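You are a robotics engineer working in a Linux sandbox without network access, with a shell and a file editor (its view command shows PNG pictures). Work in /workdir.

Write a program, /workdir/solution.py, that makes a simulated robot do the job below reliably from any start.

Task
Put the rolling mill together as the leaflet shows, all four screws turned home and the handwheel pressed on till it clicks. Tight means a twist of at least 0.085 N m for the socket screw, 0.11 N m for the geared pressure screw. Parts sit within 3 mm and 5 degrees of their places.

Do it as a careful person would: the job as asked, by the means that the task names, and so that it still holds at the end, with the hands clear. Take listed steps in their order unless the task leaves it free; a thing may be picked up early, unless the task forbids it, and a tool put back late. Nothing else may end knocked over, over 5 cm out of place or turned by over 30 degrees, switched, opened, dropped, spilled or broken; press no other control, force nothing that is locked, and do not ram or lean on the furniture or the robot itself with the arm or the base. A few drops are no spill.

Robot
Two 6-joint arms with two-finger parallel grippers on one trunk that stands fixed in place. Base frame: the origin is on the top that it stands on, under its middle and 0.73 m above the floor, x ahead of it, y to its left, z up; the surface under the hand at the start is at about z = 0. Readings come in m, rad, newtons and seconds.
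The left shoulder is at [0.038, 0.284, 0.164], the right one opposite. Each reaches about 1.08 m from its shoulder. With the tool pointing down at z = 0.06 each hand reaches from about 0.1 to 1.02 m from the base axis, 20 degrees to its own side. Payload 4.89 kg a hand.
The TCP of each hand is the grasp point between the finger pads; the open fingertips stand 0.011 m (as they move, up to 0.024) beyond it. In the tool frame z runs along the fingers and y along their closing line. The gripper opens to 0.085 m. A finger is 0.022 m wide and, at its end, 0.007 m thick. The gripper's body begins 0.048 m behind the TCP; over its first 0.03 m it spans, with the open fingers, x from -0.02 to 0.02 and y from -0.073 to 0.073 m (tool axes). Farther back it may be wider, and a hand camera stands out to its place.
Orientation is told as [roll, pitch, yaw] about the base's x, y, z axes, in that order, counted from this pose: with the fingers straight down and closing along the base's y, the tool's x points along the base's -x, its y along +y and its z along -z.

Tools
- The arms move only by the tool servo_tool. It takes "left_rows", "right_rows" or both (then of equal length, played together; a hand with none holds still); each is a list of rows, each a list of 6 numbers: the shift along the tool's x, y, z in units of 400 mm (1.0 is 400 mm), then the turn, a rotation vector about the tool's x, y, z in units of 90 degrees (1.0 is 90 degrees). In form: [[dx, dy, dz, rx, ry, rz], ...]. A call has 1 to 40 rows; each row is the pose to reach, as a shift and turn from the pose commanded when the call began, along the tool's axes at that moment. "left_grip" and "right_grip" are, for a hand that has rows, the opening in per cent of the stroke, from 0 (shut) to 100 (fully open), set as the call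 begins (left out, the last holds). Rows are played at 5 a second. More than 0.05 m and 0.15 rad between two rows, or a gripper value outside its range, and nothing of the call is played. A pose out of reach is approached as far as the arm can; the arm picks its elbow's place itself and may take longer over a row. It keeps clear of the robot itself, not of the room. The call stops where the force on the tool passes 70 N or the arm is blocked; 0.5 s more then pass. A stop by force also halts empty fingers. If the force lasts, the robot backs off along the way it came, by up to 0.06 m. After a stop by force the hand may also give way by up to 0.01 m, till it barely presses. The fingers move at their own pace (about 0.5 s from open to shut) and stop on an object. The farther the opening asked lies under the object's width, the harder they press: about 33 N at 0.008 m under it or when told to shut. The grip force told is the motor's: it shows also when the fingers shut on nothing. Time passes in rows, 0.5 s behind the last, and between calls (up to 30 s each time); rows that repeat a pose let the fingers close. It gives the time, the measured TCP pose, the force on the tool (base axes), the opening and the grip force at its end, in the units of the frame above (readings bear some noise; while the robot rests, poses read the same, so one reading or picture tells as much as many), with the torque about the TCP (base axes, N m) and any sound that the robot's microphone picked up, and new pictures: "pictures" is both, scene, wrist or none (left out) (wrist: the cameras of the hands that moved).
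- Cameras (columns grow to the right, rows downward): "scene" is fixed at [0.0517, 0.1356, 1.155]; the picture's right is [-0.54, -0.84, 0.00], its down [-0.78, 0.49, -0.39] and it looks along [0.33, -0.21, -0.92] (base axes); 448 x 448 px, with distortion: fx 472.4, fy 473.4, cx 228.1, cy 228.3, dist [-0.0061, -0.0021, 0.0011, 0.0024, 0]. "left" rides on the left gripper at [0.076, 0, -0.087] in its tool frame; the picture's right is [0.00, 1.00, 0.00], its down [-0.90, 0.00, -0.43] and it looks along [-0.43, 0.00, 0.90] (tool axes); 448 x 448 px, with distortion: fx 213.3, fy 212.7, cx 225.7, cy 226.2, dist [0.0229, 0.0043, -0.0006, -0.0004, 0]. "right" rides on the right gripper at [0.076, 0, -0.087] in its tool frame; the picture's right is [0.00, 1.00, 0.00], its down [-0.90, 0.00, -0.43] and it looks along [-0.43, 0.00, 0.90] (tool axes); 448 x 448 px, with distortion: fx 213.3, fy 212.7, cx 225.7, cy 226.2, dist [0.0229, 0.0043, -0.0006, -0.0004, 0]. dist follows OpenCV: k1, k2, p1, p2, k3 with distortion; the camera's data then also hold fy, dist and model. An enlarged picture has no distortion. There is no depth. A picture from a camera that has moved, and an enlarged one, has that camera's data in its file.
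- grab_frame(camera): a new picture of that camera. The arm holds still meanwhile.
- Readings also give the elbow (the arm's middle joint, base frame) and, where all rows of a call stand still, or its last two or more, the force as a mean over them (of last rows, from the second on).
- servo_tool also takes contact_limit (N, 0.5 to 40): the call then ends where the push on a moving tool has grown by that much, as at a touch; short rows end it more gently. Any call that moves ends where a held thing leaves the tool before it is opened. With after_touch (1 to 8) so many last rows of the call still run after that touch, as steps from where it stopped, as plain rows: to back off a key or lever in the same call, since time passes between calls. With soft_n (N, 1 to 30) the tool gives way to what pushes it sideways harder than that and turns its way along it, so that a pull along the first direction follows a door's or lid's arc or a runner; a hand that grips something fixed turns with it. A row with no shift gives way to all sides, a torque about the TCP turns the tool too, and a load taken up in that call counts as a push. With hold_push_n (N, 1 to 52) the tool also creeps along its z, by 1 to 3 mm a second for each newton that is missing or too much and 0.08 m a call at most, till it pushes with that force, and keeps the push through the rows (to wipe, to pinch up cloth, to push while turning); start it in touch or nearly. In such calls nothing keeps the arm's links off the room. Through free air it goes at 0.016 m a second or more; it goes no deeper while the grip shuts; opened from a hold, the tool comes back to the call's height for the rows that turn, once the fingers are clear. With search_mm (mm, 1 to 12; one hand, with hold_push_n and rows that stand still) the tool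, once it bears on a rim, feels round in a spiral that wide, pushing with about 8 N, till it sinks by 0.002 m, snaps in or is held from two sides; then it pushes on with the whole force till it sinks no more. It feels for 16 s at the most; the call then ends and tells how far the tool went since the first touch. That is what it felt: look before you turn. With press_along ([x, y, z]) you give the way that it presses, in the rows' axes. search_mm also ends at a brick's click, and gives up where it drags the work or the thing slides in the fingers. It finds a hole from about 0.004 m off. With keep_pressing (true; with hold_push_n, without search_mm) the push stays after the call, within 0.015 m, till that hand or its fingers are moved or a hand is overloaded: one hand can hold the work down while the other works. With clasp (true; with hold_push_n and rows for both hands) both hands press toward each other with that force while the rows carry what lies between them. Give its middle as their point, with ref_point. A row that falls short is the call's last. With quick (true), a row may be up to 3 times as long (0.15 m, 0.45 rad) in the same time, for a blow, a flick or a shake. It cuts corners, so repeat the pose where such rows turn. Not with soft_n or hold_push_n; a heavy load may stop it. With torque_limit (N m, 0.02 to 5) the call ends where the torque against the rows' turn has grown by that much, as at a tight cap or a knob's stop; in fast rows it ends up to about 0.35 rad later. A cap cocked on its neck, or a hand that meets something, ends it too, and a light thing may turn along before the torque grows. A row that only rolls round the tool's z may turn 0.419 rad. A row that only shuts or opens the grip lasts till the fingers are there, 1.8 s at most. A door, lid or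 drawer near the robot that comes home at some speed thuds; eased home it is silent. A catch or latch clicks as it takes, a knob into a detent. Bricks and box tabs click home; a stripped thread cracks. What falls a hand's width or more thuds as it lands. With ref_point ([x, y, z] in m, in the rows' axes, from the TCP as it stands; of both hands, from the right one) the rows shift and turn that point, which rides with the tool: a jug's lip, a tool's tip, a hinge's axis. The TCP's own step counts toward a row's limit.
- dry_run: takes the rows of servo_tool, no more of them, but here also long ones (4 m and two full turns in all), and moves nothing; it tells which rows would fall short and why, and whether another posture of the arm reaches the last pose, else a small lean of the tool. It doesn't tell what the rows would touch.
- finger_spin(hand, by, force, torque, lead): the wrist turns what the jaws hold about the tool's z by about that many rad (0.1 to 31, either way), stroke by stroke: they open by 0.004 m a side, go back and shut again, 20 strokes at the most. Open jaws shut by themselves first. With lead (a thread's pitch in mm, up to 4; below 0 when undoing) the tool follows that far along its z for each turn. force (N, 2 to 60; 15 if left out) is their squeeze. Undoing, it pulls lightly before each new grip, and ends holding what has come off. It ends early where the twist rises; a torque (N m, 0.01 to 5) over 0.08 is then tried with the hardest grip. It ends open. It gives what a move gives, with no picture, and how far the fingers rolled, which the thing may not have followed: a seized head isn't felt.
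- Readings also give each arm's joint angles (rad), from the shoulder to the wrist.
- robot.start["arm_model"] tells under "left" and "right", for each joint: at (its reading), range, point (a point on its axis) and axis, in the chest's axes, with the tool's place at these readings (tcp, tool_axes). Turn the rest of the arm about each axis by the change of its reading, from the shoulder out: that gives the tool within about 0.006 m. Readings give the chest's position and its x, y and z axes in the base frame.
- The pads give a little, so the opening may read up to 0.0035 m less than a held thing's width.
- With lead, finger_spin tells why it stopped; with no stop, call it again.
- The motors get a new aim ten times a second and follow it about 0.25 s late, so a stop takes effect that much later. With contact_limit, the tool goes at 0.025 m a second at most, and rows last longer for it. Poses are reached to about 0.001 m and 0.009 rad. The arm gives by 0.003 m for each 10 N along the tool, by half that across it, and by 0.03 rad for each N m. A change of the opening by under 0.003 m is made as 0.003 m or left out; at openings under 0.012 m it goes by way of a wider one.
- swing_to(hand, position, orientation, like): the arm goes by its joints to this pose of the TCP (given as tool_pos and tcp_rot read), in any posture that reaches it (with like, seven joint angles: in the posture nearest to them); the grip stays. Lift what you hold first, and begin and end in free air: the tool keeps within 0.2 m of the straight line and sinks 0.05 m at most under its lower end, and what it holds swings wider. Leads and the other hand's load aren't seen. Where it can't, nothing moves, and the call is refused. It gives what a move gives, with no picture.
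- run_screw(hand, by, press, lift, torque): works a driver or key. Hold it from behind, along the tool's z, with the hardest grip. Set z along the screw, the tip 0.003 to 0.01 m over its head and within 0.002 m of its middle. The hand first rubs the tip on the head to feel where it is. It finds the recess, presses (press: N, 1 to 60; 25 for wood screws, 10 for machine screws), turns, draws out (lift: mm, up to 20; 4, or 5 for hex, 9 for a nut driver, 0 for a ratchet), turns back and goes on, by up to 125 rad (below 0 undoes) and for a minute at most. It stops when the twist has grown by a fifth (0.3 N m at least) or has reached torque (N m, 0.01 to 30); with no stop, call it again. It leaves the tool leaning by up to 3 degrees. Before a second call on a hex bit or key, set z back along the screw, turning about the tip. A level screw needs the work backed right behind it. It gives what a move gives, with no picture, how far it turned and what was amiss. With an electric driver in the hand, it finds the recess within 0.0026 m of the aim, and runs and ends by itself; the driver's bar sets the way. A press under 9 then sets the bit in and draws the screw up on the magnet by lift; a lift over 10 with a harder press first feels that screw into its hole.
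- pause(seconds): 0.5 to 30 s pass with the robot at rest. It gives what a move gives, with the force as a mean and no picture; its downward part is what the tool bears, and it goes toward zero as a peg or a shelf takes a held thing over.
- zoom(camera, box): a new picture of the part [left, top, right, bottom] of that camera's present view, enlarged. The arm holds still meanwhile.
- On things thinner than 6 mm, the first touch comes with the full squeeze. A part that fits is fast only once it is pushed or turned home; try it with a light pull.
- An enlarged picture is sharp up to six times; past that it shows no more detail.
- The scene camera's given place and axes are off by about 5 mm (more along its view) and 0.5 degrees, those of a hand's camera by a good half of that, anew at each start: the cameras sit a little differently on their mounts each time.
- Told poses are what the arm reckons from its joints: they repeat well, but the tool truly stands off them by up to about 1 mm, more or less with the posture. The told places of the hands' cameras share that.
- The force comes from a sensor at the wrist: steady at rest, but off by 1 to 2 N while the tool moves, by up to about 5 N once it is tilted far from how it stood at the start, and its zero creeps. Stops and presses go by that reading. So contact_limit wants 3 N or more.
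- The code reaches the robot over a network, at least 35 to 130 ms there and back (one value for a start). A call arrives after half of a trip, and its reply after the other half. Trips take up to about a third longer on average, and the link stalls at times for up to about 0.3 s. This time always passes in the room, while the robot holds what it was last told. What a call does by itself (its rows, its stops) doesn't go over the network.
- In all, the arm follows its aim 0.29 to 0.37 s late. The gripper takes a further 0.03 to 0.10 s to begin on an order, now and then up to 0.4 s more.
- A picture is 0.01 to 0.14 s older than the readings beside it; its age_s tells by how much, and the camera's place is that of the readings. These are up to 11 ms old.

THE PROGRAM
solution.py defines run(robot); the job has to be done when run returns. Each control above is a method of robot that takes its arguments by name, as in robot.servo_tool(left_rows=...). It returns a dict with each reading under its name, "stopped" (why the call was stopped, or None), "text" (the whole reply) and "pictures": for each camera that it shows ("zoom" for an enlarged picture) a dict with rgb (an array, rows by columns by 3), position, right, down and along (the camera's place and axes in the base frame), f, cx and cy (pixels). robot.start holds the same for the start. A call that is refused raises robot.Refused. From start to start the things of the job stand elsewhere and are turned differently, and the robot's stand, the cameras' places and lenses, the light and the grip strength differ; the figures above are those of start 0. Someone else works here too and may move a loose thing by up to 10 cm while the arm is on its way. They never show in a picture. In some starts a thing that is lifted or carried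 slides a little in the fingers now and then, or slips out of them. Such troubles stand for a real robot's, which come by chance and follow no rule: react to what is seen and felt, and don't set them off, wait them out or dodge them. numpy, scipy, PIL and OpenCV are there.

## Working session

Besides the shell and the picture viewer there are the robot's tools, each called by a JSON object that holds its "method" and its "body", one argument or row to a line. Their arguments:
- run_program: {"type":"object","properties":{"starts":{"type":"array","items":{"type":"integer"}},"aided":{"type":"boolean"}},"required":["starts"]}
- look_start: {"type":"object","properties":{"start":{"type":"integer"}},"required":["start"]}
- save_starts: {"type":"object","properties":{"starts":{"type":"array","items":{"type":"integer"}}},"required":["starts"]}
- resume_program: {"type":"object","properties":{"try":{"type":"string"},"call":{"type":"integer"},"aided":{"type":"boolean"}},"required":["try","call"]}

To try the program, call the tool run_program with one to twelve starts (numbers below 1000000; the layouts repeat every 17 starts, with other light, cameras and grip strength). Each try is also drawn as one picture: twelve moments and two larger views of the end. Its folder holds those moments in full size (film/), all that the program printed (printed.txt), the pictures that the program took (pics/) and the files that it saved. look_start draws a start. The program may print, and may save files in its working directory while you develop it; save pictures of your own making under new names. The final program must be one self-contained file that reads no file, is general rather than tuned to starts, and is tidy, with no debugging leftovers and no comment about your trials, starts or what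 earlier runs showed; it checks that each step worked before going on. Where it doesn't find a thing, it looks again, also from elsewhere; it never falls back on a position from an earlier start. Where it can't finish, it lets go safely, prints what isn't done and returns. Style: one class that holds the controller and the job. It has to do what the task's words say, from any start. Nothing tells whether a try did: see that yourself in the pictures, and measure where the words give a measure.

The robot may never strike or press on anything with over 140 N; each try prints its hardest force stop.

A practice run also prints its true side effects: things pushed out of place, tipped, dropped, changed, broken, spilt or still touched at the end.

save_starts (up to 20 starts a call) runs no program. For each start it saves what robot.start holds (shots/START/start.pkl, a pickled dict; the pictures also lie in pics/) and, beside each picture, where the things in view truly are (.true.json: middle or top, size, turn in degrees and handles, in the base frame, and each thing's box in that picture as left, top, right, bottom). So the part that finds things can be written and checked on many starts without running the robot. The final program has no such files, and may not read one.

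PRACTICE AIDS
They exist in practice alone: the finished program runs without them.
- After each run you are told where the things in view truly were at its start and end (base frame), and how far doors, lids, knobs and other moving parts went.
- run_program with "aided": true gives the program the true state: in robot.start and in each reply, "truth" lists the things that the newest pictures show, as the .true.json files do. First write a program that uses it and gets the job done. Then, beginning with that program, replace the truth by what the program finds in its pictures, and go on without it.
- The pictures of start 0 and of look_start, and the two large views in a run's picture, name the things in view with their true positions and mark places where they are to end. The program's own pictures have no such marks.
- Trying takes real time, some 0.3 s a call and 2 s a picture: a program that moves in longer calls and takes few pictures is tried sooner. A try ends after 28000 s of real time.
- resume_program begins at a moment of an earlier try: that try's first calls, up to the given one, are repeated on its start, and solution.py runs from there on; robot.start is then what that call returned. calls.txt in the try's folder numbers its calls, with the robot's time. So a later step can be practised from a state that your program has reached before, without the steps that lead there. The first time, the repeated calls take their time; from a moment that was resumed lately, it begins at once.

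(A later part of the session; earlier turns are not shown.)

```bash
cd /workdir && cat src/35_finding.py src/40_posing.py
```

```text
# ---------------------------------------------------------------- finding things in a picture

def lens(pic):
    """The matrix that takes directions in the base frame to the picture's pixels."""
    return np.array([[pic.f, 0, pic.centre[0]], [0, pic.f, pic.centre[1]], [0, 0, 1]]) @ pic.pose[:3, :3].T


def on_plane(pic, xy, height):
    """Where the rays through these pixels meet a level plane."""
    xy, eye = np.asarray(xy, float), pic.pose[:3, 3]
    rays = np.concatenate([xy, np.ones_like(xy[..., :1])], -1) @ inv(lens(pic)).T
    return eye + rays * (height - eye[2]) / np.minimum(rays[..., 2:], -0.2)


def from_above(tiles):
    """One picture that looks straight down, put together from enlarged ones taken from the same place."""
    eye = tiles[0].pose[:3, 3]
    corners = np.vstack([on_plane(t, [(0, 0), (448, 0), (0, 448), (448, 448)], 0.0) for t in tiles]) - eye
    pixel = eye[2] / 650
    low, high = (v.clip(-eye[2], eye[2]) / pixel for v in (corners.min(0), corners.max(0)))
    size = (int(high[0] - low[0]), int(high[1] - low[1]))
    raw = dict(position=eye, right=X, down=-Y, along=-Z, f=650.0, cx=-low[0], cy=high[1], rgb=np.zeros((*size[::-1], 3), np.uint8))
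    blank, free = picture(raw), np.zeros(size[::-1], np.uint8)
    for tile in tiles:
        warp = lens(blank) @ inv(lens(tile))
        clear = 1 - silhouette(tile.own, tile)
        inside = cv2.warpPerspective(cv2.copyMakeBorder(clear[1:-1, 1:-1], 1, 1, 1, 1, cv2.BORDER_CONSTANT), warp, size,
                                     flags=cv2.INTER_NEAREST)
        rgb, both = cv2.warpPerspective(tile.rgb, warp, size).astype(np.float32), (inside & free) > 0
        if both.sum() > 200:
            rgb *= np.median((raw["rgb"][both] + 1.0) / (rgb[both] + 1.0))
        raw["rgb"][inside > 0] = rgb[inside > 0].clip(0, 255)
        free |= inside
    pic = picture(raw)
    pic.camera = tiles[0].told
    pic.hand, pic.own, pic.free = tiles[0].hand, [], cv2.erode(free, np.ones((5, 5), np.uint8)) > 0
    return pic


def paint(mask, solid, pose, pic, corner=(0, 0), scale=1.0, value=1):
    """Fills the part of the mask that the solid covers."""
    def pixels(outline, z):
        points = apply(pose @ solid.pose, np.c_[outline, np.full(len(outline), z)])
        return np.round((project(pic, points) - corner) * scale * 8).clip(-1e6, 1e6).astype(np.int32)

    ends = [[pixels(loop, z) for loop in solid.loops] for z in (solid.z0, solid.z1)]
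    if len(solid.loops) > 1 and np.ptp(solid.loops[1]) > 0.02:
        for loops in ends:
            cv2.fillPoly(mask, loops, value, shift=3)
        for a, b in zip(*ends):
            for side in np.stack([a, np.roll(a, 1, 0), np.roll(b, 1, 0), b], 1):
                cv2.fillConvexPoly(mask, side, value, shift=3)
    else:
        cv2.fillConvexPoly(mask, cv2.convexHull(np.vstack([ends[0][0], ends[1][0]])), value, shift=3)


def silhouette(placed, pic):
    """The pixels that these pairs of solids and their pose cover."""
    mask = np.zeros(pic.rgb.shape[:2], np.uint8)
    for solids, pose in placed:
        for solid in solids:
            paint(mask, solid, pose, pic)
    return mask


# Ranges of greenness, warmth and brightness, each counted from the table's.
TONES = {"table": (-0.055, 0.06, -0.2, 0.28, -1.2, 0.9), "wood": (-0.19, -0.03, 0.49, 0.95, -1.0, 0.8),
         "white": (-0.2, -0.065, -0.15, 0.32, -0.1, 2.0), "steel": (-0.2, -0.065, -0.17, 0.4, -0.8, 2.0),
         "black": (-0.26, -0.05, -0.2, 0.4, -3.0, -0.12), "blue": (-0.19, 0.0, -1.0, -0.19, -1.3, 0.9),
         "brass": (0.02, 0.3, 0.25, 1.6, -1.0, 2.0), "bronze": (-0.03, 0.17, 0.6, 2.0, -1.3, 1.2),
         "red": (-1.0, -0.24, 0.4, 2.0, -2.2, 0.6), "yellow": (0.05, 0.5, 0.6, 2.0, -0.6, 1.5),
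         "glaring brass": (-0.07, 0.3, 0.08, 1.6, 0.6, 2.0)}
CELL, PLAN_CORNER, PLAN_SIZE = 0.003, np.array([-0.06, -1.2]), (320, 720)
MISTAKEN_FOR = {"wood": {"wood"}, "blue": {"blue"}, "red": {"red"}, "dark": set(TONES) - {"wood"} | {"dark"},
                **dict.fromkeys(("white", "steel", "black"), {"white", "steel", "black", "dark"}),
                **dict.fromkeys(("brass", "bronze", "yellow"), {"brass", "bronze", "yellow"})}


def shades(pic, blur=1.0):
    red, green, blue = np.moveaxis(np.log(cv2.GaussianBlur(pic.rgb.astype(np.float32), (0, 0), blur) + 10), 2, 0)
    return np.dstack([green - (red + blue) / 2, red - blue, green])


def table_shade(pics):
    values = np.vstack([shades(pic)[pic.free][::7] for pic in pics])
    return np.median(values[(abs(values[:, 0] - 0.13) < 0.07) & (abs(values[:, 1]) < 0.35)], axis=0)


def sort_tones(pic, table, blur=1.0):
    """Notes how much each pixel looks like each material."""
    values, pic.looks = shades(pic, blur) - table, {}
    for tone, ranges in TONES.items():
        low, high = np.float32(ranges[::2]), np.float32(ranges[1::2])
        inside = np.minimum(values - low, high - values) / np.float32([0.03, 0.1, 0.25])
        pic.looks[tone] = (np.minimum(np.minimum(inside[..., 0], inside[..., 1]), inside[..., 2]) + 0.5).clip(0, 1)
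    pic.looks["table"][pic.rgb[..., 1] > 235] = 0
    pic.looks["brass"] = np.maximum(pic.looks["brass"], pic.looks["glaring brass"])
    darker = cv2.morphologyEx(values[..., 2], cv2.MORPH_BLACKHAT, cv2.getStructuringElement(cv2.MORPH_ELLIPSE, (21, 21)))
    pic.looks["dark"] = ((darker - 0.15) / 0.35).clip(0, 1) * (1 - np.maximum(pic.looks["table"], pic.looks["wood"]) * 0.7)


def cell_to_pixel(pic, height=0.0):
    """The matrix that takes the cells of the table's plan, at this height, to the picture's pixels."""
    return lens(pic) @ np.column_stack([CELL * X, CELL * Y, np.r_[PLAN_CORNER, height] - pic.pose[:3, 3]])


def on_plan(pics, layer):
    """A plan of the table with the most that any picture's layer shows in each cell."""
    return np.max([cv2.warpPerspective(np.float32(layer(pic) * pic.free), cell_to_pixel(pic), PLAN_SIZE,
                                       flags=cv2.INTER_LINEAR | cv2.WARP_INVERSE_MAP) for pic in pics], axis=0)


def table_outline(bare):
    """Corners of the table top, from the plan of where it lies bare."""
    solid = cv2.morphologyEx(np.uint8(bare > 0.5), cv2.MORPH_OPEN, np.ones((3, 3), np.uint8))
    _, labels, stats, _ = cv2.connectedComponentsWithStats(solid)
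    large = 1 + np.flatnonzero(stats[1:, cv2.CC_STAT_AREA] > 0.1 * stats[1:, cv2.CC_STAT_AREA].max())
    cells = np.argwhere(np.isin(labels, large))[:, ::-1]
    return PLAN_CORNER + CELL * cv2.boxPoints(cv2.minAreaRect(np.float32(cells)))


def leaflet_places(paper):
    """Poses of the leaflets, from a plan that is 1 where paper may lie and -1 where it doesn't."""
    half, rim = round(0.207 / CELL), 6
    stencil = np.full((2 * (half + rim), 3 * rim), -1.0, np.float32)
    stencil[rim:-rim, rim:] = 0.5
    score = cv2.matchTemplate(np.float32(paper), stencil / np.abs(stencil).sum(), cv2.TM_CCORR)
    places = []
    while score.max() > 0.6:
        row, column = np.unravel_index(score.argmax(), score.shape)
        score[max(row - 2 * half, 0):row + 2 * half] = 0
        places.append(shift(*PLAN_CORNER + CELL * (np.array([column, row + half]) + rim - 0.5)))
    return places


def clutter_places(unexplained):
    """Poses and sizes (mm) of the large patches on a plan of what covers the table."""
    patches = cv2.morphologyEx(np.uint8(unexplained > 0.5), cv2.MORPH_CLOSE, np.ones((3, 3), np.uint8))
    patches = cv2.morphologyEx(patches, cv2.MORPH_OPEN, cv2.getStructuringElement(cv2.MORPH_ELLIPSE, (23, 23)))
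    boxes = [cv2.minAreaRect(c) for c in cv2.findContours(patches, cv2.RETR_EXTERNAL, cv2.CHAIN_APPROX_SIMPLE)[0]]
    return [(shift(*PLAN_CORNER + CELL * np.array(centre)) @ turn("z", np.radians(angle)), np.add(size, 2) * CELL / MM)
            for centre, size, angle in boxes]


def emptiness(pics, point):
    """How much the pictures show only table or wood at this point."""
    seen = [sample(np.float32(np.dstack([np.maximum(pic.looks["table"], pic.looks["wood"]) * pic.free, pic.free])),
                   project(pic, [point]))[0] for pic in pics]
    return np.sum(seen, 0)[0] / (np.sum(seen, 0)[1] + 0.01)


def weigh_evidence(part_kind, pic, known):
    """Notes for each of the kind's materials 1 where it shows, -1 where it doesn't, 0 where that can't be told."""
    layers = []
    for tone in part_kind.tones:
        taken = silhouette([([s for s in t.kind.solids if s.tone in MISTAKEN_FOR[tone] | {"mixed"}], t.pose)
                            for t in known], pic)
        taken = cv2.dilate(taken, np.ones((5, 5), np.uint8)) > 0
        layers.append(np.where(taken, -0.5, 2 * pic.looks[tone] * pic.region - 1) * pic.free)
    pic.scale = min(1.0, (18 + 100 * part_kind.radius) * pic.pose[2, 3] / (part_kind.radius * pic.f))
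    pic.layers = cv2.resize(np.float32(np.dstack(layers)), None, fx=pic.scale, fy=pic.scale, interpolation=cv2.INTER_AREA)


def stencil_match(part_kind, pose, pic, slack):
    """Slides the kind's outline over the evidence by up to slack pixels; the best match and the pose there."""
    centre, scale = apply(pose, part_kind.centre), pic.scale
    middle_xy = project(pic, centre)
    xy = project(pic, apply(pose, part_kind.bulk.points[::3])) * scale
    corner = np.floor(xy.min(0)).astype(int) - 6
    size = np.ceil(xy.max(0)).astype(int) + 7 - corner
    if size.max() > 400:
        return -1.0, pose
    labels = np.zeros(size[::-1], np.uint8)
    for solid in sorted(part_kind.solids, key=lambda s: apply(pose @ s.pose, [0, 0, (s.z0 + s.z1) / 2])[2]):
        if solid.tone in part_kind.tones:
            paint(labels, solid, pose, pic, corner / scale, scale, 1 + part_kind.tones.index(solid.tone))
    layers = []
    for k in range(1, 1 + len(part_kind.tones)):
        inside = labels == k
        ring = (cv2.dilate(np.uint8(inside), np.ones((7, 7), np.uint8)) > 0) & (labels == 0)
        layers.append((inside / max(inside.sum(), 1) - ring / max(ring.sum(), 1)) * np.sqrt(inside.sum()))
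    stencil = np.float32(np.dstack(layers) / np.abs(layers).sum())
    window = cv2.warpAffine(pic.layers, np.float32([[1, 0, slack - corner[0]], [0, 1, slack - corner[1]]]),
                            tuple(int(v) for v in size + 2 * slack), flags=cv2.INTER_NEAREST)
    _, best, _, where = cv2.minMaxLoc(cv2.matchTemplate(window, stencil, cv2.TM_CCORR))
    return best, shift(*on_plane(pic, middle_xy + (np.array(where) - slack) / scale, centre[2]) - centre) @ pose


def sightings(part_kind, pic, support, rests):
    """Poses at which the picture may show a thing of this kind, each with how well its outline matches."""
    main, found = np.atleast_3d(pic.layers)[..., 0].clip(0), []
    reach = part_kind.radius * pic.f / pic.pose[2, 3] * pic.scale
    mass = cv2.GaussianBlur(main, (0, 0), 0.3 * reach) - 0.8 * cv2.GaussianBlur(main, (0, 0), 0.9 * reach)
    for _ in range(10):
        _, most, _, peak = cv2.minMaxLoc(mass)
        if most < 0.09:
            break
        cv2.circle(mass, peak, int(0.9 * reach), 0, -1)
        options = []
        for rest in rests:
            centre = apply(rest, part_kind.centre)
            height = support(on_plane(pic, np.array(peak) / pic.scale, centre[2]))
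            place = on_plane(pic, np.array(peak) / pic.scale, centre[2] + height)
            for yaw in np.arange(0, 2 * PI / rest_symmetry(part_kind, rest) - 0.01, PI / 12):
                pose = shift(*place) @ turn("z", yaw) @ shift(*-centre) @ rest
                options.append(stencil_match(part_kind, pose, pic, int(0.6 * reach)))
        for score, pose in sorted(options, key=lambda o: -o[0])[:6]:
            if score > 0.2:
                pivot = shift(*apply(pose, part_kind.centre))
                found.append(max((stencil_match(part_kind, pivot @ turn("z", a) @ inv(pivot) @ pose, pic, 4)
                                  for a in (-0.09, 0, 0.09)), key=lambda o: o[0]))
    return found


def difference(part_kind, a, b):
    """How far two poses of a thing differ, its symmetries aside."""
    centred = shift(*part_kind.centre)
    return min(apart(a @ centred, b @ symmetry @ centred) for symmetry in part_kind.symmetries)


def rest_symmetry(part_kind, rest):
    """How many times the resting thing looks the same in one turn about the vertical."""
    return sum((rest @ s @ inv(rest))[2, 2] > 0.999 for s in part_kind.symmetries)


# ---------------------------------------------------------------- telling how a thing lies

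OUTLINE, MARGIN = 20, 28


def spread_turns(count):
    """Turns that are spread evenly over all there are."""
    k = np.arange(count) + 0.5
    a, b, r, s = 2 * PI * k / np.sqrt(2), 2 * PI * k / 1.53375117, np.sqrt(k / count), np.sqrt(1 - k / count)
    return Rotation.from_quat(np.c_[r * np.sin(a), r * np.cos(a), s * np.sin(b), s * np.cos(b)]).as_matrix()


TURNS = spread_turns(4000)
SIDES = spread_turns(300)[:, 2]


def any_turns(part_kind):
    """All the ways that a thing can be turned, its symmetries aside."""
    return TURNS[np.einsum("nij,sji->ns", TURNS, np.array(part_kind.symmetries)[:, :3, :3]).argmax(1) == 0]


def resting_poses(part_kind, rest):
    return [turn("z", yaw) @ rest for yaw in np.arange(0, 2 * PI / rest_symmetry(part_kind, rest) - 0.01, PI / 12)]


def lattice(part_kind, centre, halves):
    """Places in a box, close enough together to look for this kind at each."""
    step = part_kind.radius / 10
    ticks = [np.arange(-int(half / step), int(half / step) + 1) * step for half in halves]
    return centre + np.stack(np.meshgrid(*ticks), -1).reshape(-1, 3)


@functools.cache
def sketch(name, side):
    """Some of a kind's edge points that show from this side, their edges' directions, and points within it."""
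    part_kind = KINDS[name]
    shape, normal = part_kind.shape, part_kind.shape.n1 + part_kind.shape.n2
    f1, f2 = shape.n1 @ SIDES[side] > 0, shape.n2 @ SIDES[side] > 0
    seen = np.flatnonzero(np.where(shape.sharp, f1 | f2, f1 != f2))
    seen = seen[~hidden(shape.solids, (shape.points + 0.06 * MM * normal)[seen], part_kind.centre + SIDES[side])]
    length = np.cumsum(shape.size[seen] * norm(np.cross(shape.along[seen], SIDES[side]), axis=1))
    seen = seen[np.searchsorted(length, (np.arange(72) + 0.5) / 72 * length[-1])]
    inward = -normal[seen] / norm(normal[seen], axis=1)[:, None] * 0.1 * part_kind.radius
    points = shape.points[seen] - part_kind.centre
    return np.vstack([points, (points + inward)[::2]]), shape.along[seen]


def clues(part_kind, pic, centre, shade, known):
    """Notes, at a scale that suits the kind, where unexplained edges run each of eight ways and where its material shows."""
    pic.scale = min(1.0, OUTLINE * norm(pic.pose[:3, 3] - centre) / (part_kind.radius * pic.f))
    small = Record(rgb=cv2.resize(pic.rgb, None, fx=pic.scale, fy=pic.scale, interpolation=cv2.INTER_AREA))
    tones = cv2.resize(pic.tones, small.rgb.shape[1::-1], interpolation=cv2.INTER_AREA)
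    right, down = (cv2.Sobel(tones, cv2.CV_32F, *order, scale=1 / 8) for order in ((1, 0), (0, 1)))
    slopes = np.array([norm(down * np.cos(a) - right * np.sin(a), axis=2) for a in np.arange(8) * PI / 8], np.float32)
    edges = (slopes - np.roll(slopes, 4, 0)).clip(0) ** 2
    edges /= edges + 0.03 ** 2
    explained = np.zeros_like(edges)
    for thing in known:
        shape, seen = thing.kind.shape, showing(thing.kind.shape, thing.pose, pic)
        a, b = (project(pic, apply(thing.pose, shape.points[seen] + s * MM * shape.along[seen])) * pic.scale for s in (-1.3, 1.3))
        for start, end, way in zip(np.int32(a), np.int32(b), bearing(b - a)):
            for k in (way - 1, way, way + 1):
                cv2.line(explained[k % 8], start.tolist(), end.tolist(), 0.85, 3)
    edges = np.array([cv2.GaussianBlur(cv2.dilate(e, np.ones((3, 3))), (0, 0), 0.8) for e in edges * (1 - explained)])
    edges -= 0.6 * cv2.GaussianBlur(edges.mean(0), (0, 0), 4)
    sort_tones(small, shade, 0.5)
    material = np.max([small.looks[tone] for tone in part_kind.tones], axis=0)
    taken = silhouette([([s for s in t.kind.solids if s.tone in MISTAKEN_FOR[part_kind.tones[0]]], t.pose) for t in known], pic)
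    free = (1 - silhouette(pic.own, pic)) * (True if pic.free is None else pic.free)
    taken, free = (cv2.resize(np.float32(mask), small.rgb.shape[1::-1]) for mask in (taken, free))
    pic.clues = np.vstack([edges, [(material - 0.4) * (1 - 0.7 * taken)]]) * free


def bearing(along):
    """Which of eight ways lines in a picture run."""
    return np.round(np.arctan2(along[:, 1], along[:, 0]) * 8 / PI).astype(int) % 8


def likely_poses(part_kind, pics, turns, places):
    """For each turn and each patch of places, how well the thing fits the pictures' clues at best, and its pose there."""
    found, patches = [], ((places - places.min(0)) // 0.07) @ [1, 50, 2500]
    for patch in np.unique(patches):
        spots, views = places[patches == patch], []
        for pic in pics:
            xy = np.int32(project(pic, spots) * pic.scale)
            corner, size = xy.min(0), np.ptp(xy, axis=0) + 1
            move = np.float32([[1, 0, MARGIN - corner[0]], [0, 1, MARGIN - corner[1]]])
            window = np.array([cv2.warpAffine(layer, move, (size + 2 * MARGIN).tolist()) for layer in pic.clues])
            views.append((np.lib.stride_tricks.sliding_window_view(window, size[::-1], (1, 2)), (xy - corner) @ [1, size[0]],
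                          (project(pic, spots.mean(0) + MM * np.eye(3)) - project(pic, spots.mean(0))) * pic.scale / MM,
                          pic.pose[:3, 3] - spots.mean(0)))
        for rotation in turns:
            scores = 0.0
            for windows, index, slope, eye in views:
                points, along = sketch(part_kind.name, np.argmax(SIDES @ (eye @ rotation)))
                x, y = np.int32(points @ rotation.T @ slope + MARGIN + 0.5).clip(0, 2 * MARGIN).T
                layers = np.r_[bearing(along @ rotation.T @ slope), np.full(len(points) - len(along), 8)]
                scores = scores + windows[layers, y, x].mean(0).ravel()[index]
            pose = shift(*spots[scores.argmax()] - rotation @ part_kind.centre)
            pose[:3, :3] = rotation
            found.append((scores.max() / len(pics), pose))
    return found


def best_apart(part_kind, scored, count, least_apart):
    """The best few of the scored poses that differ from one another."""
    kept = []
    for score, pose in sorted(scored, key=lambda s: -s[0])[:30 * count]:
        if len(kept) < count and all(difference(part_kind, pose, other) > least_apart for _, other in kept):
            kept.append((score, pose))
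    return kept


def sharpened(part_kind, pics, pose):
    """A likely pose made more exact by trying small turns and shifts of it."""
    for step in (0.12, 0.08, 0.04):
        turns = [twist([0, 0, 0, *axis * step])[:3, :3] @ pose[:3, :3] for axis in (0 * X, X, -X, Y, -Y, Z, -Z)]
        places = lattice(part_kind, apply(pose, part_kind.centre), [0.11 * part_kind.radius] * 3)
        score, pose = max(likely_poses(part_kind, pics, turns, places), key=lambda s: s[0])
    return score, pose
```

```bash
cd /workdir && cat src/50_control.py src/60_look.py src/65_survey.py
```

```text
# ---------------------------------------------------------------- the controller and the job

OTHER = dict(zip(HANDS, reversed(HANDS)))
PARKING = {hand: [upright(x, y * side, 0.45) for x, y in ((0.38, 0.6), (0.22, 0.8), (-0.05, 0.78))]
           for hand, side in zip(HANDS, (1, -1))}
PARKED = {hand: [limbs(hand, joints(hand, place)) for place in PARKING[hand]] for hand in HANDS}
OVERVIEWS = ([(0.5, -0.62), (0.28, -0.85), (0.33, -0.38), (0.25, -0.08), (0.5, -0.15), (0.5, 0.2), (0.3, 0.22)],
             [(0.42, 0.35), (0.25, 0.05), (0.55, 0.05), (0.4, -0.25), (0.55, -0.38), (0.3, -0.62), (0.48, -0.85)])
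STAND_OFF = 0.1
DABS = 1.4 * MM * np.array(sorted(itertools.product(range(-2, 3), range(-1, 2)), key=lambda d: np.hypot(d[0], 1.8 * d[1])))[:11]


class RollingMill:
    """Finds the parts of the rolling mill and puts it together. A step that goes wrong raises RuntimeError."""

    def __init__(self, robot):
        self.robot = robot
        self.readings = dict(robot.start)
        self.cameras = {}
        for hand in HANDS:
            pic = picture(robot.start["pictures"][hand])
            self.cameras[hand] = Record(mount=inv(self.tool(hand)) @ pic.told, f=pic.f, centre=pic.centre,
                                        error=np.eye(4), frame=None)
        self.aims = {hand: self.tool(hand) for hand in HANDS}
        self.things = []
        self.frame = self.bare = self.outline = None
        self.table, self.wall = 0.0, np.inf
        self.held = None
        self.barred = {hand: [] for hand in HANDS}

    # ------------------------------------------------------------ moving

    def call(self, control, **arguments):
        reply = getattr(self.robot, control)(**arguments)
        self.readings.update(reply)
        return reply

    def tool(self, hand):
        pose = shift(*self.readings[hand + "_tool_pos"])
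        pose[:3, :3] = Rotation.from_euler("xyz", self.readings[hand + "_tcp_rot"]).as_matrix()
        return pose @ DOWN

    def angles(self, hand):
        return np.delete(self.readings[hand + "_joint angles"], 2)

    def width(self, hand):
        return self.readings[hand + "_width"] / MM

    def rows(self, hand, poses):
        back, rows = inv(self.aims[hand]), [np.zeros(6)]
        for pose in poses:
            row = untwist(back @ pose)
            other_way = row[3:] * (1 - 2 * PI / max(norm(row[3:]), 1e-9))
            row[3:] = min(row[3:], other_way, key=lambda r: norm(r - rows[-1][3:]) + 9 * (norm(row[3:]) < 1e-6) * norm(r))
            rows.append(row)
        return {hand + "_rows": (np.array(rows[1:]) / ROW_UNITS).tolist()}

    def play(self, hand, poses, **options):
        """Goes through the poses; tells whether it got through without a stop."""
        for first in range(0, len(poses), 18):
            batch = poses[first:first + 18]
            stopped = self.call("servo_tool", **self.rows(hand, batch), **options)["stopped"]
            aim, tool = batch[-1], self.tool(hand)
            if stopped:
                aim = min(spaced([self.aims[hand]] + batch, 0.0005, 0.005), key=lambda p: apart(p, tool))
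            # The arm reaches its aim only to within its resolution, which is not worth correcting for.
            error = untwist(inv(aim) @ tool)
            self.aims[hand] = aim @ twist(error - 0.75 * error.clip(-RESOLUTION, RESOLUTION))
            self.check_hold(hand)
            if stopped or ("hold_push_n" not in options and (norm(error[:3]) > 0.005 or norm(error[3:]) > 0.02)):
                return False
        return True

    def check_hold(self, hand):
        if self.held and self.held.hand == hand:
            self.held.part.pose = self.tool(hand) @ self.held.grip
            if self.width(hand) < self.held.width - 5:
                part, self.held = self.held.part, None
                part.state = "lost"
                raise RuntimeError(f"the {part.kind.name} slipped out")

    def fingers(self, hand, width):
        self.call("servo_tool", **{hand + "_rows": [[0.0] * 6], hand + "_grip": float(np.clip(width / 0.85, 0, 100))})

    def glide(self, hand, goal, limit=None, stride=0.02):
        """A straight move, which ends at a push of limit newtons; tells whether it got there."""
        options = {"contact_limit": limit} if limit else {}
        return self.play(hand, spaced([self.aims[hand], goal], stride, 0.12), **options)

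    def scenery(self, *left_out):
        left_out += (self.held.part,) if self.held else ()
        return gather([(TRUNK, np.eye(4))] + [(t.kind.bulk, t.pose) for t in self.things
                                              if t.state != "lost" and not any(t is o for o in left_out)])

    def clearance(self, world, hand, tool, width, load=(), enough=0.03, other_arm=None):
        """How far the arm, the gripper and its load keep from the things around; below zero if out of reach."""
        q = joints(hand, tool, 0.04)
        if q is None:
            return -1.0
        balls = limbs(hand, q)
        spine = balls.spine
        arm = min(distances(world, spine).min(), spine[:, 2].min(), self.wall - spine[:, 0].max()) - ARM_RADIUS
        arm = min(arm, max(between(balls, other) for other in other_arm or PARKED[OTHER[hand]]) - 0.025)
        hand_alone = apply(tool, gripper(round(width)).points)
        if hand_alone[:, 2].min() < self.table - MM:
            return -1.0
        moving = gather([(gripper(round(width)), tool)] + [(bulk, tool @ grip) for bulk, grip in load])
        return min(arm, self.wall - moving.points[:, 0].max(), gap(moving, world, enough))

    def shortfall(self, hand, path):
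        """Why the arm itself could not follow the path, or None."""
        poses = spaced([self.aims[hand]] + path, 0.1, 0.35)
        return self.robot.dry_run(**self.rows(hand, poses[:40])).get(f"{hand} hand would fall short")

    def route(self, hand, goal, then=()):
        """Legs of a way to the goal over everything on the table, or None."""
        start, world, width = self.aims[hand], self.scenery(), self.width(hand)
        load = [(self.held.part.kind.bulk, self.held.grip)] if self.held and self.held.hand == hand else []
        outline = gather([(gripper(round(width)), np.eye(4))] + load).points
        other_arm = limbs(OTHER[hand], self.angles(OTHER[hand]))

        def room(pose):
            return self.clearance(world, hand, pose, width, load, other_arm=[other_arm])

        def raised(pose, height):
            return shift(z=max(0.0, height - apply(pose, outline)[:, 2].min())) @ pose

        def clear(leg, most):
            need = max(min(most, room(leg[0]), room(leg[-1])) - 2 * MM, min(room(start), 0.0) - MM)
            return all(room(pose) > need for pose in spaced(leg, 0.02, 0.2))

        hub = upright(0.45, 0.3 * MIRROR[hand][1, 1], 0.42)
        heights = ([0.0] * int(apart(start, goal) < 0.15) + [0.14, 0.21]) * bool(self.things) + [0.29]
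        for between, height in itertools.product(([], [hub]), heights if room(goal) > 0 else []):
            stops = [raised(start, height), *between, raised(goal, height)]
            across = [sweep(hand, a, b) for a, b in zip(stops, stops[1:])]
            if not all(across) or (0 < height < 0.29 and min(map(room, stops)) < 0.012):
                continue
            up, down = [start, stops[0]], [stops[-1], goal]
            if clear(up, 0.006) and clear(down, 0.006) and all(clear(leg, 0.02) for leg in across):
                legs = [leg for leg in [up, *across, down] if apart(leg[0], leg[-1]) > 1e-5] or [[start, goal]]
                trouble = self.shortfall(hand, [pose for leg in legs for pose in leg] + list(then))
                if not trouble:
                    return legs
                if "no clear posture" in trouble:
                    break
        return None

    def travel(self, hand, goal, then=()):
        """Takes the hand to the goal through free air, if there is a way, and the poses in then can follow."""
        if not any(goal is place for place in PARKING[hand]):
            self.make_way(hand, [goal, *then])
        for _ in range(3):
            legs = self.route(hand, goal, then)
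            if legs is None:
                return False
            if self.play(hand, [p for leg in legs for p in spaced(leg, 0.044, 0.13) + [leg[-1]]][:-1]):
                return True
            if self.readings["stopped"]:
                raise RuntimeError(f"the {hand} arm was stopped on its way")
        return apart(self.tool(hand), goal) < 0.015

    def make_way(self, hand, poses):
        """Parks the other arm where it leaves this one room for the poses."""
        other = OTHER[hand]
        needed = [limbs(hand, q) for q in [self.angles(hand)] + [joints(hand, pose) for pose in poses] if q is not None]
        merits = [min([between(balls, parked) for balls in needed] + [0.06]) - 0.01 * apart(self.tool(other), place)
                  for place, parked in zip(PARKING[other], PARKED[other])]
        place = PARKING[other][np.argmax(merits)]
        if apart(self.tool(other), place) > 0.03 and not self.travel(other, place):
            self.travel(hand, PARKING[hand][0])
            self.travel(other, place)
    # ------------------------------------------------------------ looking

    def enlarge(self, hand, column, row, half):
        camera = self.cameras[hand]
        half = int(np.clip(half, 37, 224))
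        column, row = (int(np.clip(v, half, 448 - half)) for v in (column, row))
        reply = self.robot.zoom(camera=hand, box=[column - half, row - half, column + half, row + half])
        pic = picture(reply["pictures"]["zoom"])
        pic.hand, pic.pose = hand, pic.told @ camera.error
        pic.own = [(jaws(self.width(hand), 2.0), self.tool(hand))]
        return pic

    def snap(self, hand, centre, radius):
        """An enlarged picture of what lies within radius of a point."""
        camera = self.cameras[hand]
        x, y, z = apply(inv(self.tool(hand) @ camera.mount), centre)
        return self.enlarge(hand, *camera.centre + camera.f * np.array([x, y]) / z, camera.f * radius / z)

    def portrait(self, hand, thing, spare=0.012):
        return self.snap(hand, middle(thing), thing.kind.radius + spare)

    def cover(self, thing, pics):
        """Notes in each picture what may stand in front of the thing."""
        for pic in pics:
            eye, ray = pic.pose[:3, 3], middle(thing) - pic.pose[:3, 3]
            pic.covers = list(pic.own)
            for other in self.things:
                nearest = eye + ray * np.clip((middle(other) - eye) @ ray / (ray @ ray), 0, 1)
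                if other is not thing and other.state != "lost" \
                        and norm(middle(other) - nearest) < other.kind.radius + thing.kind.radius:
                    pic.covers.append((other.kind.solids, other.pose))

    def match(self, thing, pics, sigma, reaches=(12, 6, 3), axes=np.eye(3), starts=(np.eye(4),)):
        """The thing's pose that fits the pictures best, and how well it does."""
        self.cover(thing, pics)
        poses = [fit(thing.kind.shape, thing.pose @ start, pics, sigma, reaches, axes) for start in starts]
        scores = [agreement(thing.kind.shape, pose, pics) for pose in poses]
        return poses[int(np.argmax(scores))], max(scores)

    def set_frame(self, pose):
        self.frame.pose, self.table = pose, pose[2, 3]
        for thing in self.things:
            if thing.state == "mounted":
                thing.pose = pose @ thing.seat

    def calibrate(self, hand):
        """Finds how the hand's camera sits on its mount from views all round the frame."""
        camera, shape, pics = self.cameras[hand], self.frame.kind.shape, []
        views = [viewpoint(middle(self.frame), 0.28, yaw, tilt)
                 for yaw, tilt in ((-1.6, 0.6), (0.0, 0.1), (0.0, 0.6), (1.6, 0.6), (2.6, 0.2), (-2.6, 0.5))]
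        for view in sorted((v for v in views if joints(hand, v) is not None), key=lambda v: joints(hand, v)[5]):
            if self.travel(hand, view):
                pics.append(self.portrait(hand, self.frame, 0.0))
        start, x, before = self.frame.pose, np.zeros(12), self.table
        sigma = np.array([0.005, 0.005, 0.002, 0.003, 0.003, 0.03] + [0.003] * 3 + [0.006] * 3)
        for reach in (20, 12, 6, 3, 3) * bool(pics):
            self.cover(self.frame, pics)
            marks = list(filter(None, (edge_marks(shape, self.frame.pose, pic, reach) for pic in pics)))
            x = solve(marks, lambda v: [project(m.pic, apply(start @ twist(v[:6]), shape.points[m.seen]),
                                                m.pic.told @ twist(v[6:])) for m in marks],
                      sigma, np.geomspace(reach / 1.7, max(reach / 4, 0.9), 6), x)
            self.set_frame(start @ twist(x[:6]))
            for pic in pics:
                pic.pose = pic.told @ twist(x[6:])
        camera.error, camera.frame = twist(x[6:]), self.frame.pose
        for thing in self.things:
            if thing.source and thing.source.hand == hand and thing is not self.frame:
                pic, point = thing.source, middle(thing)
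                truly = Record(f=pic.f, centre=pic.centre, pose=pic.camera @ camera.error @ inv(pic.camera) @ pic.pose)
                seen_at = on_plane(truly, project(pic, point), point[2] + self.table - before)
                thing.pose, thing.source = shift(*seen_at - point) @ thing.pose, None
        return pics

    def aim(self, hand):
        """Measures how the held part sits in the fingers and where the frame stands, both from here."""
        part, tool = self.held.part, self.tool(hand)
        pic = self.portrait(hand, part, 0.006)
        part.pose, score = self.match(part, [pic], [0.003, 0.001, 0.002, 0.005, 0.06, 0.005], (24, 12, 6, 3),
                                      tool[:3, :3])
        self.held.grip = inv(tool) @ part.pose
        self.set_frame(self.cameras[hand].frame)
        pic = self.snap(hand, apply(self.frame.pose, [0, 0, 0.1]), 0.085)
        self.set_frame(self.match(self.frame, [pic], [0.002, 0.002, 0.001, 0, 0, 0.003], (8, 4, 3))[0])
        return score

    # ------------------------------------------------------------ finding things

    def overview(self, x, y):
        """A picture of the table from high above this point, or None if the hand can't get there."""
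        hand = HANDS[int(y < 0)]
        if not self.travel(hand, upright(x, y, 0.45)):
            return None
        if self.width(hand) < 80:
            self.fingers(hand, 85)
        tiles = [self.enlarge(hand, column, row, 70) for row in (70, 194) for column in (90, 224, 358)]
        for tile, arm in itertools.product(tiles, HANDS):
            tile.own += upper_arm(arm, self.tool(arm))
        return from_above(tiles)

    def add(self, part_kind, pose, state, source=None):
        self.things.append(Record(kind=part_kind, pose=pose, state=state, source=source))
        return self.things[-1]

    def named(self, name, *states):
        return [t for t in self.things if t.kind.name == name and (not states or t.state in states)]

    def support(self, point):
        """The height of what a loose part lies on at this point."""
        for thing in self.named("board") + self.named("rest"):
            if within(thing.kind.solids[0], apply(inv(thing.pose), [point])[:, :2]):
                return self.table + 6 * MM
        return self.table

    def prepare(self, pics):
        """Sorts the overviews' pixels by material and notes which can show something that stands on the table."""
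        shade = table_shade(pics)
        for pic in pics:
            sort_tones(pic, shade)
        if not self.things:
            self.bare = on_plan(pics, lambda pic: pic.looks["table"])
            self.outline = table_outline(self.bare)
            self.wall = np.sort(self.outline[:, 0])[2] - 0.01
        for pic in pics:
            above_table = silhouette([([prism(self.outline / MM, 0, 60, "air")], np.eye(4))], pic)
            pic.region = cv2.dilate(above_table, np.ones((25, 25), np.uint8))

    def find(self, part_kind, pics, count, rests, support, hints=()):
        """Where the pictures show things of this kind that aren't known yet, the surest first."""
        for pic in pics:
            weigh_evidence(part_kind, pic, [t for t in self.things if t.state != "lost"])
        hints = [(1.0, pose, min(pics, key=lambda p: norm(p.pose[:3, 3] - pose[:3, 3]))) for pose in hints]
        hints += [(score, pose, pic) for pic in pics for score, pose in sightings(part_kind, pic, support, rests)]
        tried, rated, found = [], [], []
        for _, pose, source in sorted(hints, key=lambda hint: -hint[0]):
            if len(tried) < 8 * count and all(difference(part_kind, pose, other) > 0.025 for other in tried):
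                tried.append(pose)
                rated.append(self.rate(Record(kind=part_kind, pose=pose, source=source), pics))
        for thing in sorted(rated, key=lambda t: -t.score):
            if all(norm(middle(thing) - middle(other)) > 0.7 * part_kind.radius for other in found):
                found.append(thing)
        return found

    def rate(self, thing, pics):
        """Fits a sighted thing to its picture and scores how well the nearest pictures bear it out."""
        def shows(pic):
            column, row = project(pic, middle(thing)).astype(int)
            return 0 <= row < len(pic.free) and 0 <= column < len(pic.free[0]) and pic.free[row, column] \
                and not any(hidden(solids, apply(inv(pose), [middle(thing)]), apply(inv(pose), pic.pose[:3, 3]))[0]
                            for solids, pose in pic.covers)

        self.cover(thing, pics)
        views = sorted((p for p in pics if p is thing.source or shows(p)), key=lambda p: norm(p.pose[:3, 3] - middle(thing)))
        shape, scores = thing.kind.shape, []
        thing.pose = fit(shape, thing.pose, [thing.source], [0.003, 0.003, 0, 0, 0, 0.1], (5, 3))
        for pic in views[:3]:
            outline, there = stencil_match(thing.kind, thing.pose, pic, 2 + int(8 * pic.scale))
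            there = fit(shape, there, [pic], [0.002, 0.002, 0, 0, 0, 0.02], (4, 3))
            scores += [outline, agreement(shape, there, [pic])]
        thing.score = np.sum(scores) / (len(scores) + 0.5)
        return thing

    def enter(self, name, pics, count, least, state="loose", support=None, hints=()):
        """Adds those things of a kind to the known ones that the pictures show surely enough."""
        part_kind = KINDS[name]
        found = self.find(part_kind, pics, count, part_kind.rests[:part_kind.usual], support or self.support, hints)
        return [self.add(part_kind, t.pose, state, t.source) for t in found[:count] if t.score > least]

    def take_stock(self, pics, least):
        """Finds the table, the things on it and the parts of the mill in the overviews."""
        self.things = []
        self.prepare(pics)
        no_paper = np.maximum(self.bare, on_plan(pics, lambda pic: pic.looks["wood"]))
        for pose in leaflet_places(on_plan(pics, lambda pic: 1) * (1 - 2 * no_paper)):
            sheet = self.add(KINDS["leaflet"], pose, "fixed")
            sheet.pose = self.match(sheet, pics, [0.005, 0.005, 0, 0, 0, 0.03], (8, 4))[0]
        for name in ("frame", "board", "rest"):
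            self.enter(name, pics, 1, least - 0.08, "fixed")
        rollers = self.enter("short roller", pics, 2, least, support=lambda point: self.table + 13 * MM)
        if len(rollers) == 2:
            min(rollers, key=lambda t: emptiness(pics, apply(t.pose, -77 * MM * Y))).kind = KINDS["long roller"]
        for name in ("bridge", "guard"):
            self.enter(name, pics, 1, least)
        self.note_clutter(pics)
        in_holder = [board.pose @ at(0, 0, 53) @ s for board in self.named("board") for s in spins("z", 2)]
        self.enter("wheel", pics, 1, least - 0.12, hints=in_holder)
        for name in ("geared screw", "bearing", "saddle", "tee", "block", "socket screw"):
            self.enter(name, pics, NEEDED[name], least)

    def note_clutter(self, pics):
        known = [(t.kind.solids, t.pose) for t in self.things]
        in_view = on_plan(pics, lambda pic: 1 - silhouette(known, pic))
        on_table = cv2.fillConvexPoly(np.zeros_like(in_view), np.int32((self.outline - PLAN_CORNER) / CELL), 1.0)
        for pose, size in clutter_places(in_view * on_table * (1 - self.bare)):
            if distances(self.scenery(), pose[None, :3, 3]).min() > 0.05:
                self.add(clutter(*size), pose, "fixed")

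    def survey(self):
        """Looks the table over, and once more from other places if something is missing."""
        pics = []
        for places, least in zip(OVERVIEWS, (0.41, 0.3)):
            pics += filter(None, (self.overview(x, y) for x, y in places))
            self.take_stock(pics, least)
            if self.named("frame") and self.named("board") and all(len(self.named(n)) == c for n, c in NEEDED.items()):
                break
        if not self.named("frame"):
            raise RuntimeError("the mill's frame is not to be seen")
        self.frame = self.named("frame")[0]

    def search(self, part):
        """Looks for a part that is no longer where it was: near there first, then all over the table."""
        x, y = np.clip(middle(part)[0] + 0.04, 0.27, 0.5), middle(part)[1]
        pics, part.state = [], "lost"
        for places, least in zip(([(x, y - 0.1), (x, y + 0.1)], *OVERVIEWS), (0.45, 0.4, 0.3)):
            pics += filter(None, (self.overview(*place) for place in places))
            if pics:
                self.prepare(pics)
                found = self.find(part.kind, pics, 2, part.kind.rests, self.support, [part.pose])
                if found and found[0].score > least - 0.12 * (part.kind.name == "wheel"):
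                    part.pose, part.source, part.state = found[0].pose, found[0].source, "loose"
                    return
        raise RuntimeError(f"the {part.kind.name} is not to be found")
```

```bash
cd /workdir && cat src/70_handle.py
```

```text
    # ------------------------------------------------------------ choosing a grasp

    def pickings(self, world, hand, part_kind, pose, grasp):
        """The best way to take a part at this pose with this grasp, or None."""
        now, pose, options = joints(hand, self.tool(hand)), levelled(part_kind, pose), []
        for symmetry in part_kind.symmetries:
            tool = pose @ symmetry @ grasp.pose
            q = joints(hand, tool, 0.1) if tool[2, 2] < -0.3 else None
            if q is not None and joints(hand, tool @ shift(z=-STAND_OFF), 0.1) is not None:
                cost = grasp.cost + 3 * (1 + tool[2, 2]) + 0.1 * np.abs(q - now).max() + 4 * max(0.0, q[2] - 2.45)
                options.append((cost, tool))
        best = None
        for cost, tool in sorted(options, key=lambda o: o[0]):
            if best and best.cost <= cost:
                break
            if apply(tool, gripper(grasp.width).points)[:, 2].min() < 0.9 * MM \
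                    or any(apart(tool, bad) < 0.02 for bad in self.barred[hand]):
                continue
            path = [tool @ shift(z=-d) for d in (0.0, 0.015, 0.04, 0.07, STAND_OFF)] + [shift(z=0.04) @ tool]
            for spare in (20, 12, 7):
                opening = min(grasp.width + spare, 85)
                room = self.clearance(world, hand, tool, opening, enough=0.008)
                if room > 0.8 * MM:
                    room = min([room, self.clearance(world, hand, tool, grasp.width, enough=0.008)]
                               + [self.clearance(world, hand, p, opening, enough=0.008) for p in path[1:]])
                total = cost + 0.03 * (20 - spare) + 3 * (1 - room / 0.008) ** 2
                if room > 0.8 * MM and (not best or total < best.cost):
                    best = Record(cost=total, hand=hand, grasp=grasp, tool=tool, opening=opening, put=None)
                if room > 0.006:
                    break
        return best

    def placings(self, world, hand, part_kind, seat, grasp):
        """The best way to bring a part held with this grasp to its seat, or None."""
        best, way = None, self.way_in(part_kind)
        for symmetry in part_kind.symmetries:
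            tool = self.frame.pose @ seat @ symmetry @ grasp.pose
            q = joints(hand, tool, 0.15)
            if tool[2, 2] > -0.2 or q is None:
                continue
            cost = 2 * (1 + tool[2, 2]) - tool[2, 0] + 0.05 * abs(q[5]) + 0.3 * abs(q[4] - PI / 2) \
                + 0.3 * max(0.0, q[3] - 2.5) + 4 * max(0.0, q[2] - 2.45)
            if best and best.cost <= cost:
                continue
            short, opening = self.lowest(world, hand, tool, way, grasp.width, part_kind), grasp.width + 7
            if short is None:
                continue
            path = [shift(*way * d * MM) @ tool for d in np.linspace(short, part_kind.free + 15, 5)]
            path += [path[-1] @ shift(z=-0.05)] + [path[0] @ shift(z=-d) for d in (0.03, 0.07) if part_kind.name == "wheel"]
            room = min(self.clearance(world, hand, p, opening, enough=0.008) for p in path[1:])
            cost += 0.05 * short + (1 - room / 0.008) ** 2
            if room > 1.2 * MM and (not best or cost < best.cost):
                best = Record(cost=cost, tool=tool, short=short)
        return best

    def lowest(self, world, hand, tool, way, width, part_kind):
        """How many mm short of the seat the hand has to stop to keep clear of the mill, or None."""
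        first = part_kind.thread.start if part_kind.thread else 0.0
        for short in np.arange(first, max(first, part_kind.drop) + 0.1, 1.0):
            pose = shift(*way * short * MM) @ tool
            if all(self.clearance(world, hand, pose, w, enough=0.003) > 1.5 * MM for w in (width, width + 7)):
                return short
        return None

    def way_in(self, part_kind):
        """The direction from a part's seat back to where it comes from."""
        return self.frame.pose[:3, :3] @ (-Y if part_kind.name == "wheel" else Z)

    def plan(self, part, seat, hands=HANDS, pose=None):
        """The best hand and grasp that take the part straight to its seat, or None."""
        world, best = self.scenery(part), None
        for hand, grasp in itertools.product(hands, [g for g in part.kind.grasps if g.mounts]):
            pick = self.pickings(world, hand, part.kind, part.pose if pose is None else pose, grasp)
            if pick and (not best or pick.cost < best.cost):
                pick.place = self.placings(world, hand, part.kind, seat, grasp)
                if pick.place:
                    pick.cost += pick.place.cost + 1.5 * (self.cameras[hand].frame is None)
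                    best = pick if not best or pick.cost < best.cost else best
        return best

    def detour(self, part, seat, hands=HANDS):
        """The best hand and grasp that take the part to a free place where it is easier to get at, or None."""
        world, picks = self.scenery(part), []
        for grasp, hand in itertools.product(part.kind.grasps, hands):
            if len(picks) > 11 and grasp.cost > picks[11].cost:
                break
            pick = self.pickings(world, hand, part.kind, part.pose, grasp)
            picks = sorted(picks + [pick] * bool(pick), key=lambda p: p.cost)
        return self.way_station(part, seat, picks) if picks else None

    def way_station(self, part, seat, picks):
        """The first of the picks that can set the part down where it can be taken on from; that place is noted in it."""
        world, part_kind = self.scenery(part), part.kind
        for rest, spot, yaw in itertools.product(part_kind.rests, self.free_spots(part), np.arange(8) * PI / 4):
            pose = shift(*spot) @ turn("z", yaw) @ rest
            pose = shift(*(spot - apply(pose, part_kind.centre)) * [1, 1, 0]) @ pose
            for pick in picks:
                pick.put = self.pickings(world, pick.hand, part_kind, pose, pick.grasp)
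                if pick.put and pick.put.cost < pick.cost + 2:
                    if rest is part_kind.rests[0] and not self.plan(part, seat, pose=pose):
                        break
                    return pick
        return None

    def free_spots(self, part, count=3):
        """Places on the bare table near the frame with room all round, the best first."""
        grid = np.array([(x, y, self.frame.pose[2, 3]) for x in np.arange(0.2, 0.62, 0.02)
                         for y in self.frame.pose[1, 3] + np.arange(-0.36, 0.37, 0.02)])
        world = self.scenery(part)
        room = np.min([distances(world, grid + h * Z).min(0) - spread for h, spread in ((0, 0), (0.12, 0.03))]
                      + [[cv2.pointPolygonTest(np.float32(self.outline), spot[:2], True) for spot in grid]], axis=0)
        merit = np.minimum(room - part.kind.radius, 0.06) - 0.05 * norm(grid - self.frame.pose[:3, 3], axis=1)
        spots = []
        for spot in grid[np.argsort(-merit)][:150]:
            if all(norm(spot - s) > 0.07 for s in spots):
                spots.append(spot)
        return spots[:count]

    # ------------------------------------------------------------ taking and putting

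    def in_sight(self, part, tool):
        """The share of the part that a hand's camera would see from this pose of the tool."""
        eye = Record(pose=shift(*apply(tool, CAMERA)), own=[])
        self.cover(part, [eye])
        points = apply(part.pose, part.kind.bulk.points[::len(part.kind.bulk.points) // 40 + 1]) + 0.002 * Z
        covered = [hidden(solids, apply(inv(pose), points), apply(inv(pose), eye.pose[:3, 3])) for solids, pose in eye.covers]
        return 1 - np.any(covered, axis=0).mean()

    def side_view(self, hand, part, others):
        """A close picture of the part from another side than from the other poses of the tool."""
        def direction(tool):
            ray = apply(tool, CAMERA) - middle(part)
            return ray / norm(ray)

        near, options = joints(hand, others[-1] if others else self.tool(hand)), []
        for distance, yaw, tilt in itertools.product((0.2, 0.27, 0.35), np.arange(12) * PI / 6, (0.0, 0.3, 0.6, 0.85)):
            view = viewpoint(middle(part), distance + part.kind.radius / 2, yaw, tilt)
            q = joints(hand, view, 0.1)
            if q is not None:
                parallax = min([norm(direction(view) - direction(other)) for other in others] + [0.45])
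                options.append((0.3 * norm(q - near) + 8 * (distance - parallax) + 5 * (1 - self.in_sight(part, view)), view))
        world = self.scenery()
        for _, view in sorted(options, key=lambda o: o[0]):
            if self.clearance(world, hand, view, self.width(hand)) > 0.015 and self.travel(hand, view):
                return self.portrait(hand, part, 0.015)
        raise RuntimeError(f"no close view of the {part.kind.name}")

    def examine(self, hand, part, pics):
        """Fits a loose part to close pictures; tells whether they show it there."""
        starts = phases(part.kind)
        if part.kind.name == "socket screw":
            part.pose, centre = levelled(part.kind, part.pose), shift(*part.kind.centre)
            starts = [centre @ turn("x", flip) @ turn("y", tilt) @ inv(centre) for flip in (0, PI) for tilt in (0, -0.4, 0.4)]
        part.pose, score = self.match(part, pics, [0.005, 0.005, 0.003, 0.1, 0.1, 0.15], (24, 12, 6, 3), starts=starts)
        part.source = None
        flat = settled(part.kind, part.pose, self.cameras[hand].frame[2, 3])
        if flat is not None:
            part.pose = flat
            part.pose, score = self.match(part, pics, [0.002, 0.002, 0, 0, 0, 0.03], (6, 3))
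        if self.in_sight(part, pics[-1].own[0][1]) > 0.8:
            part.pose, score = self.match(part, pics[-1:], [0.002, 0.002, 0, 0, 0, 0.03], (6, 3))
        return score > 0.25

    def take(self, part, choose):
        """Looks at the part from close by and grips it in the way that choose finds; returns that choice."""
        pics, chosen = [], choose(HANDS)
        for _ in range(10):
            hand = chosen.hand if chosen else pics[0].hand if pics else HANDS[int(middle(part)[1] < 0)]
            if self.cameras[hand].frame is None:
                self.calibrate(hand)
            pics = [pic for pic in pics if pic.hand == hand]
            over = [chosen.tool @ shift(z=-STAND_OFF)] if chosen else []
            if len(pics) > 1 and (not chosen or apart(self.tool(hand), over[0]) < 0.04):
                break
            if chosen and abs(self.width(hand) - chosen.opening) > 3:
                self.fingers(hand, chosen.opening)
            over = [pose for pose in over if self.in_sight(part, pose) > 0.8]
            while len(pics) + len(over) < 2:
                pics.append(self.side_view(hand, part, [pic.own[0][1] for pic in pics] + over))
            if chosen:
                if not self.travel(hand, chosen.tool @ shift(z=-STAND_OFF), [chosen.tool, shift(z=0.04) @ chosen.tool]):
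                    self.barred[hand].append(chosen.tool)
                    chosen = choose(HANDS)
                    continue
                pics.append(self.portrait(hand, part))
            if not self.examine(hand, part, pics):
                part.state = "lost"
                raise RuntimeError(f"the {part.kind.name} is not where it was")
            chosen = choose([hand]) or choose(HANDS)
        else:
            chosen = None
        if chosen:
            self.grip(part, chosen)
        return chosen

    def grip(self, part, chosen):
        hand, tool, width = chosen.hand, chosen.tool, chosen.grasp.width
        if abs(self.width(hand) - chosen.opening) > 3:
            self.fingers(hand, chosen.opening)
        self.glide(hand, tool @ shift(z=-0.06))
        arrived = self.glide(hand, tool @ shift(z=-0.004), 6)
        if arrived:
            self.glide(hand, tool, 6, 0.002)
            self.fingers(hand, 0)
        if not arrived or not -4.5 < self.width(hand) - width < 3:
            self.fingers(hand, chosen.opening)
            self.glide(hand, self.tool(hand) @ shift(z=-STAND_OFF))
            part.state = "lost"
            raise RuntimeError(f"the fingers missed the {part.kind.name}")
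        slip = untwist(inv(self.tool(hand)) @ tool) * [1, 0, 1, 0, 1, 0]
        self.held = Record(hand=hand, part=part, grasp=chosen.grasp, width=self.width(hand), nominal=inv(tool) @ part.pose,
                           grip=twist(slip) @ inv(tool) @ part.pose)
        self.glide(hand, shift(z=0.04) @ tool, stride=0.01)

    def let_go(self, hand, spare=7):
        held, self.held = self.held, None
        self.fingers(hand, held.width + spare + 1.5)

    def put_down(self, hand, tool):
        """Sets the held part on the table."""
        part = self.held.part
        tool = tool @ self.held.nominal @ inv(self.held.grip)
        if not self.travel(hand, shift(z=0.04) @ tool, [tool]):
            raise RuntimeError(f"no way to put the {part.kind.name} down")
        self.glide(hand, shift(z=0.003) @ tool, 5)
        self.glide(hand, shift(z=-0.002) @ tool, 3, 0.001)
        self.let_go(hand, 14)
        self.glide(hand, self.aims[hand] @ shift(z=-0.06), stride=0.01)

    def dab(self, hand, above, inside):
        """Dabs the held part at its opening, a little further aside each time; the shift at which it went in, or None."""
        way = (above - inside)[:3, 3] / norm((above - inside)[:3, 3])
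        forward = cross(above[:3, 1], way)
        forward = forward / norm(forward) if norm(forward) > 0.3 else above[:3, 0]
        for along, across in DABS:
            aside = shift(*forward * along + cross(way, forward) * across)
            self.glide(hand, aside @ above, 6)
            if self.glide(hand, aside @ inside, 4, 0.001):
                return aside
            self.glide(hand, aside @ above)
        return None

    def insert(self, part, seat, chosen):
        """Brings the held part to its seat, or as near to it as the fingers can."""
        hand, part_kind = chosen.hand, part.kind
        way = self.way_in(part_kind)
        self.set_frame(self.cameras[hand].frame)
        place = self.placings(self.scenery(), hand, part_kind, seat, chosen.grasp)
        if place is None:
            raise RuntimeError(f"no room at the seat of the {part_kind.name}")
        part.seat = inv(self.frame.pose) @ place.tool @ self.held.nominal

        def tool_at(distance):
            return shift(*way * distance * MM) @ self.frame.pose @ part.seat @ inv(self.held.grip)

        def left():
            return (self.tool(hand) - tool_at(place.short))[:3, 3] @ way / MM

        if not self.travel(hand, tool_at(part_kind.free + 15), [tool_at(place.short)]):
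            raise RuntimeError(f"no way to the seat of the {part_kind.name}")
        for _ in range(3):
            self.aim(hand)
            self.glide(hand, tool_at(part_kind.free + 8))
            aside = self.dab(hand, tool_at(part_kind.entry + 2.5), tool_at(part_kind.entry - 5))
            if aside is not None and self.glide(hand, aside @ tool_at(place.short + min(3, left())), 8):
                touches = place.short == 0 or part_kind.drop == 0
                self.glide(hand, shift(*-way * (left() + 2.5 * touches) * MM) @ self.aims[hand], 5, 0.001)
            if left() < 2.5:
                return
            self.glide(hand, shift(*way * (part_kind.free + 15 - place.short - left()) * MM) @ self.aims[hand], 20)
        raise RuntimeError(f"the {part_kind.name} does not go in")
```

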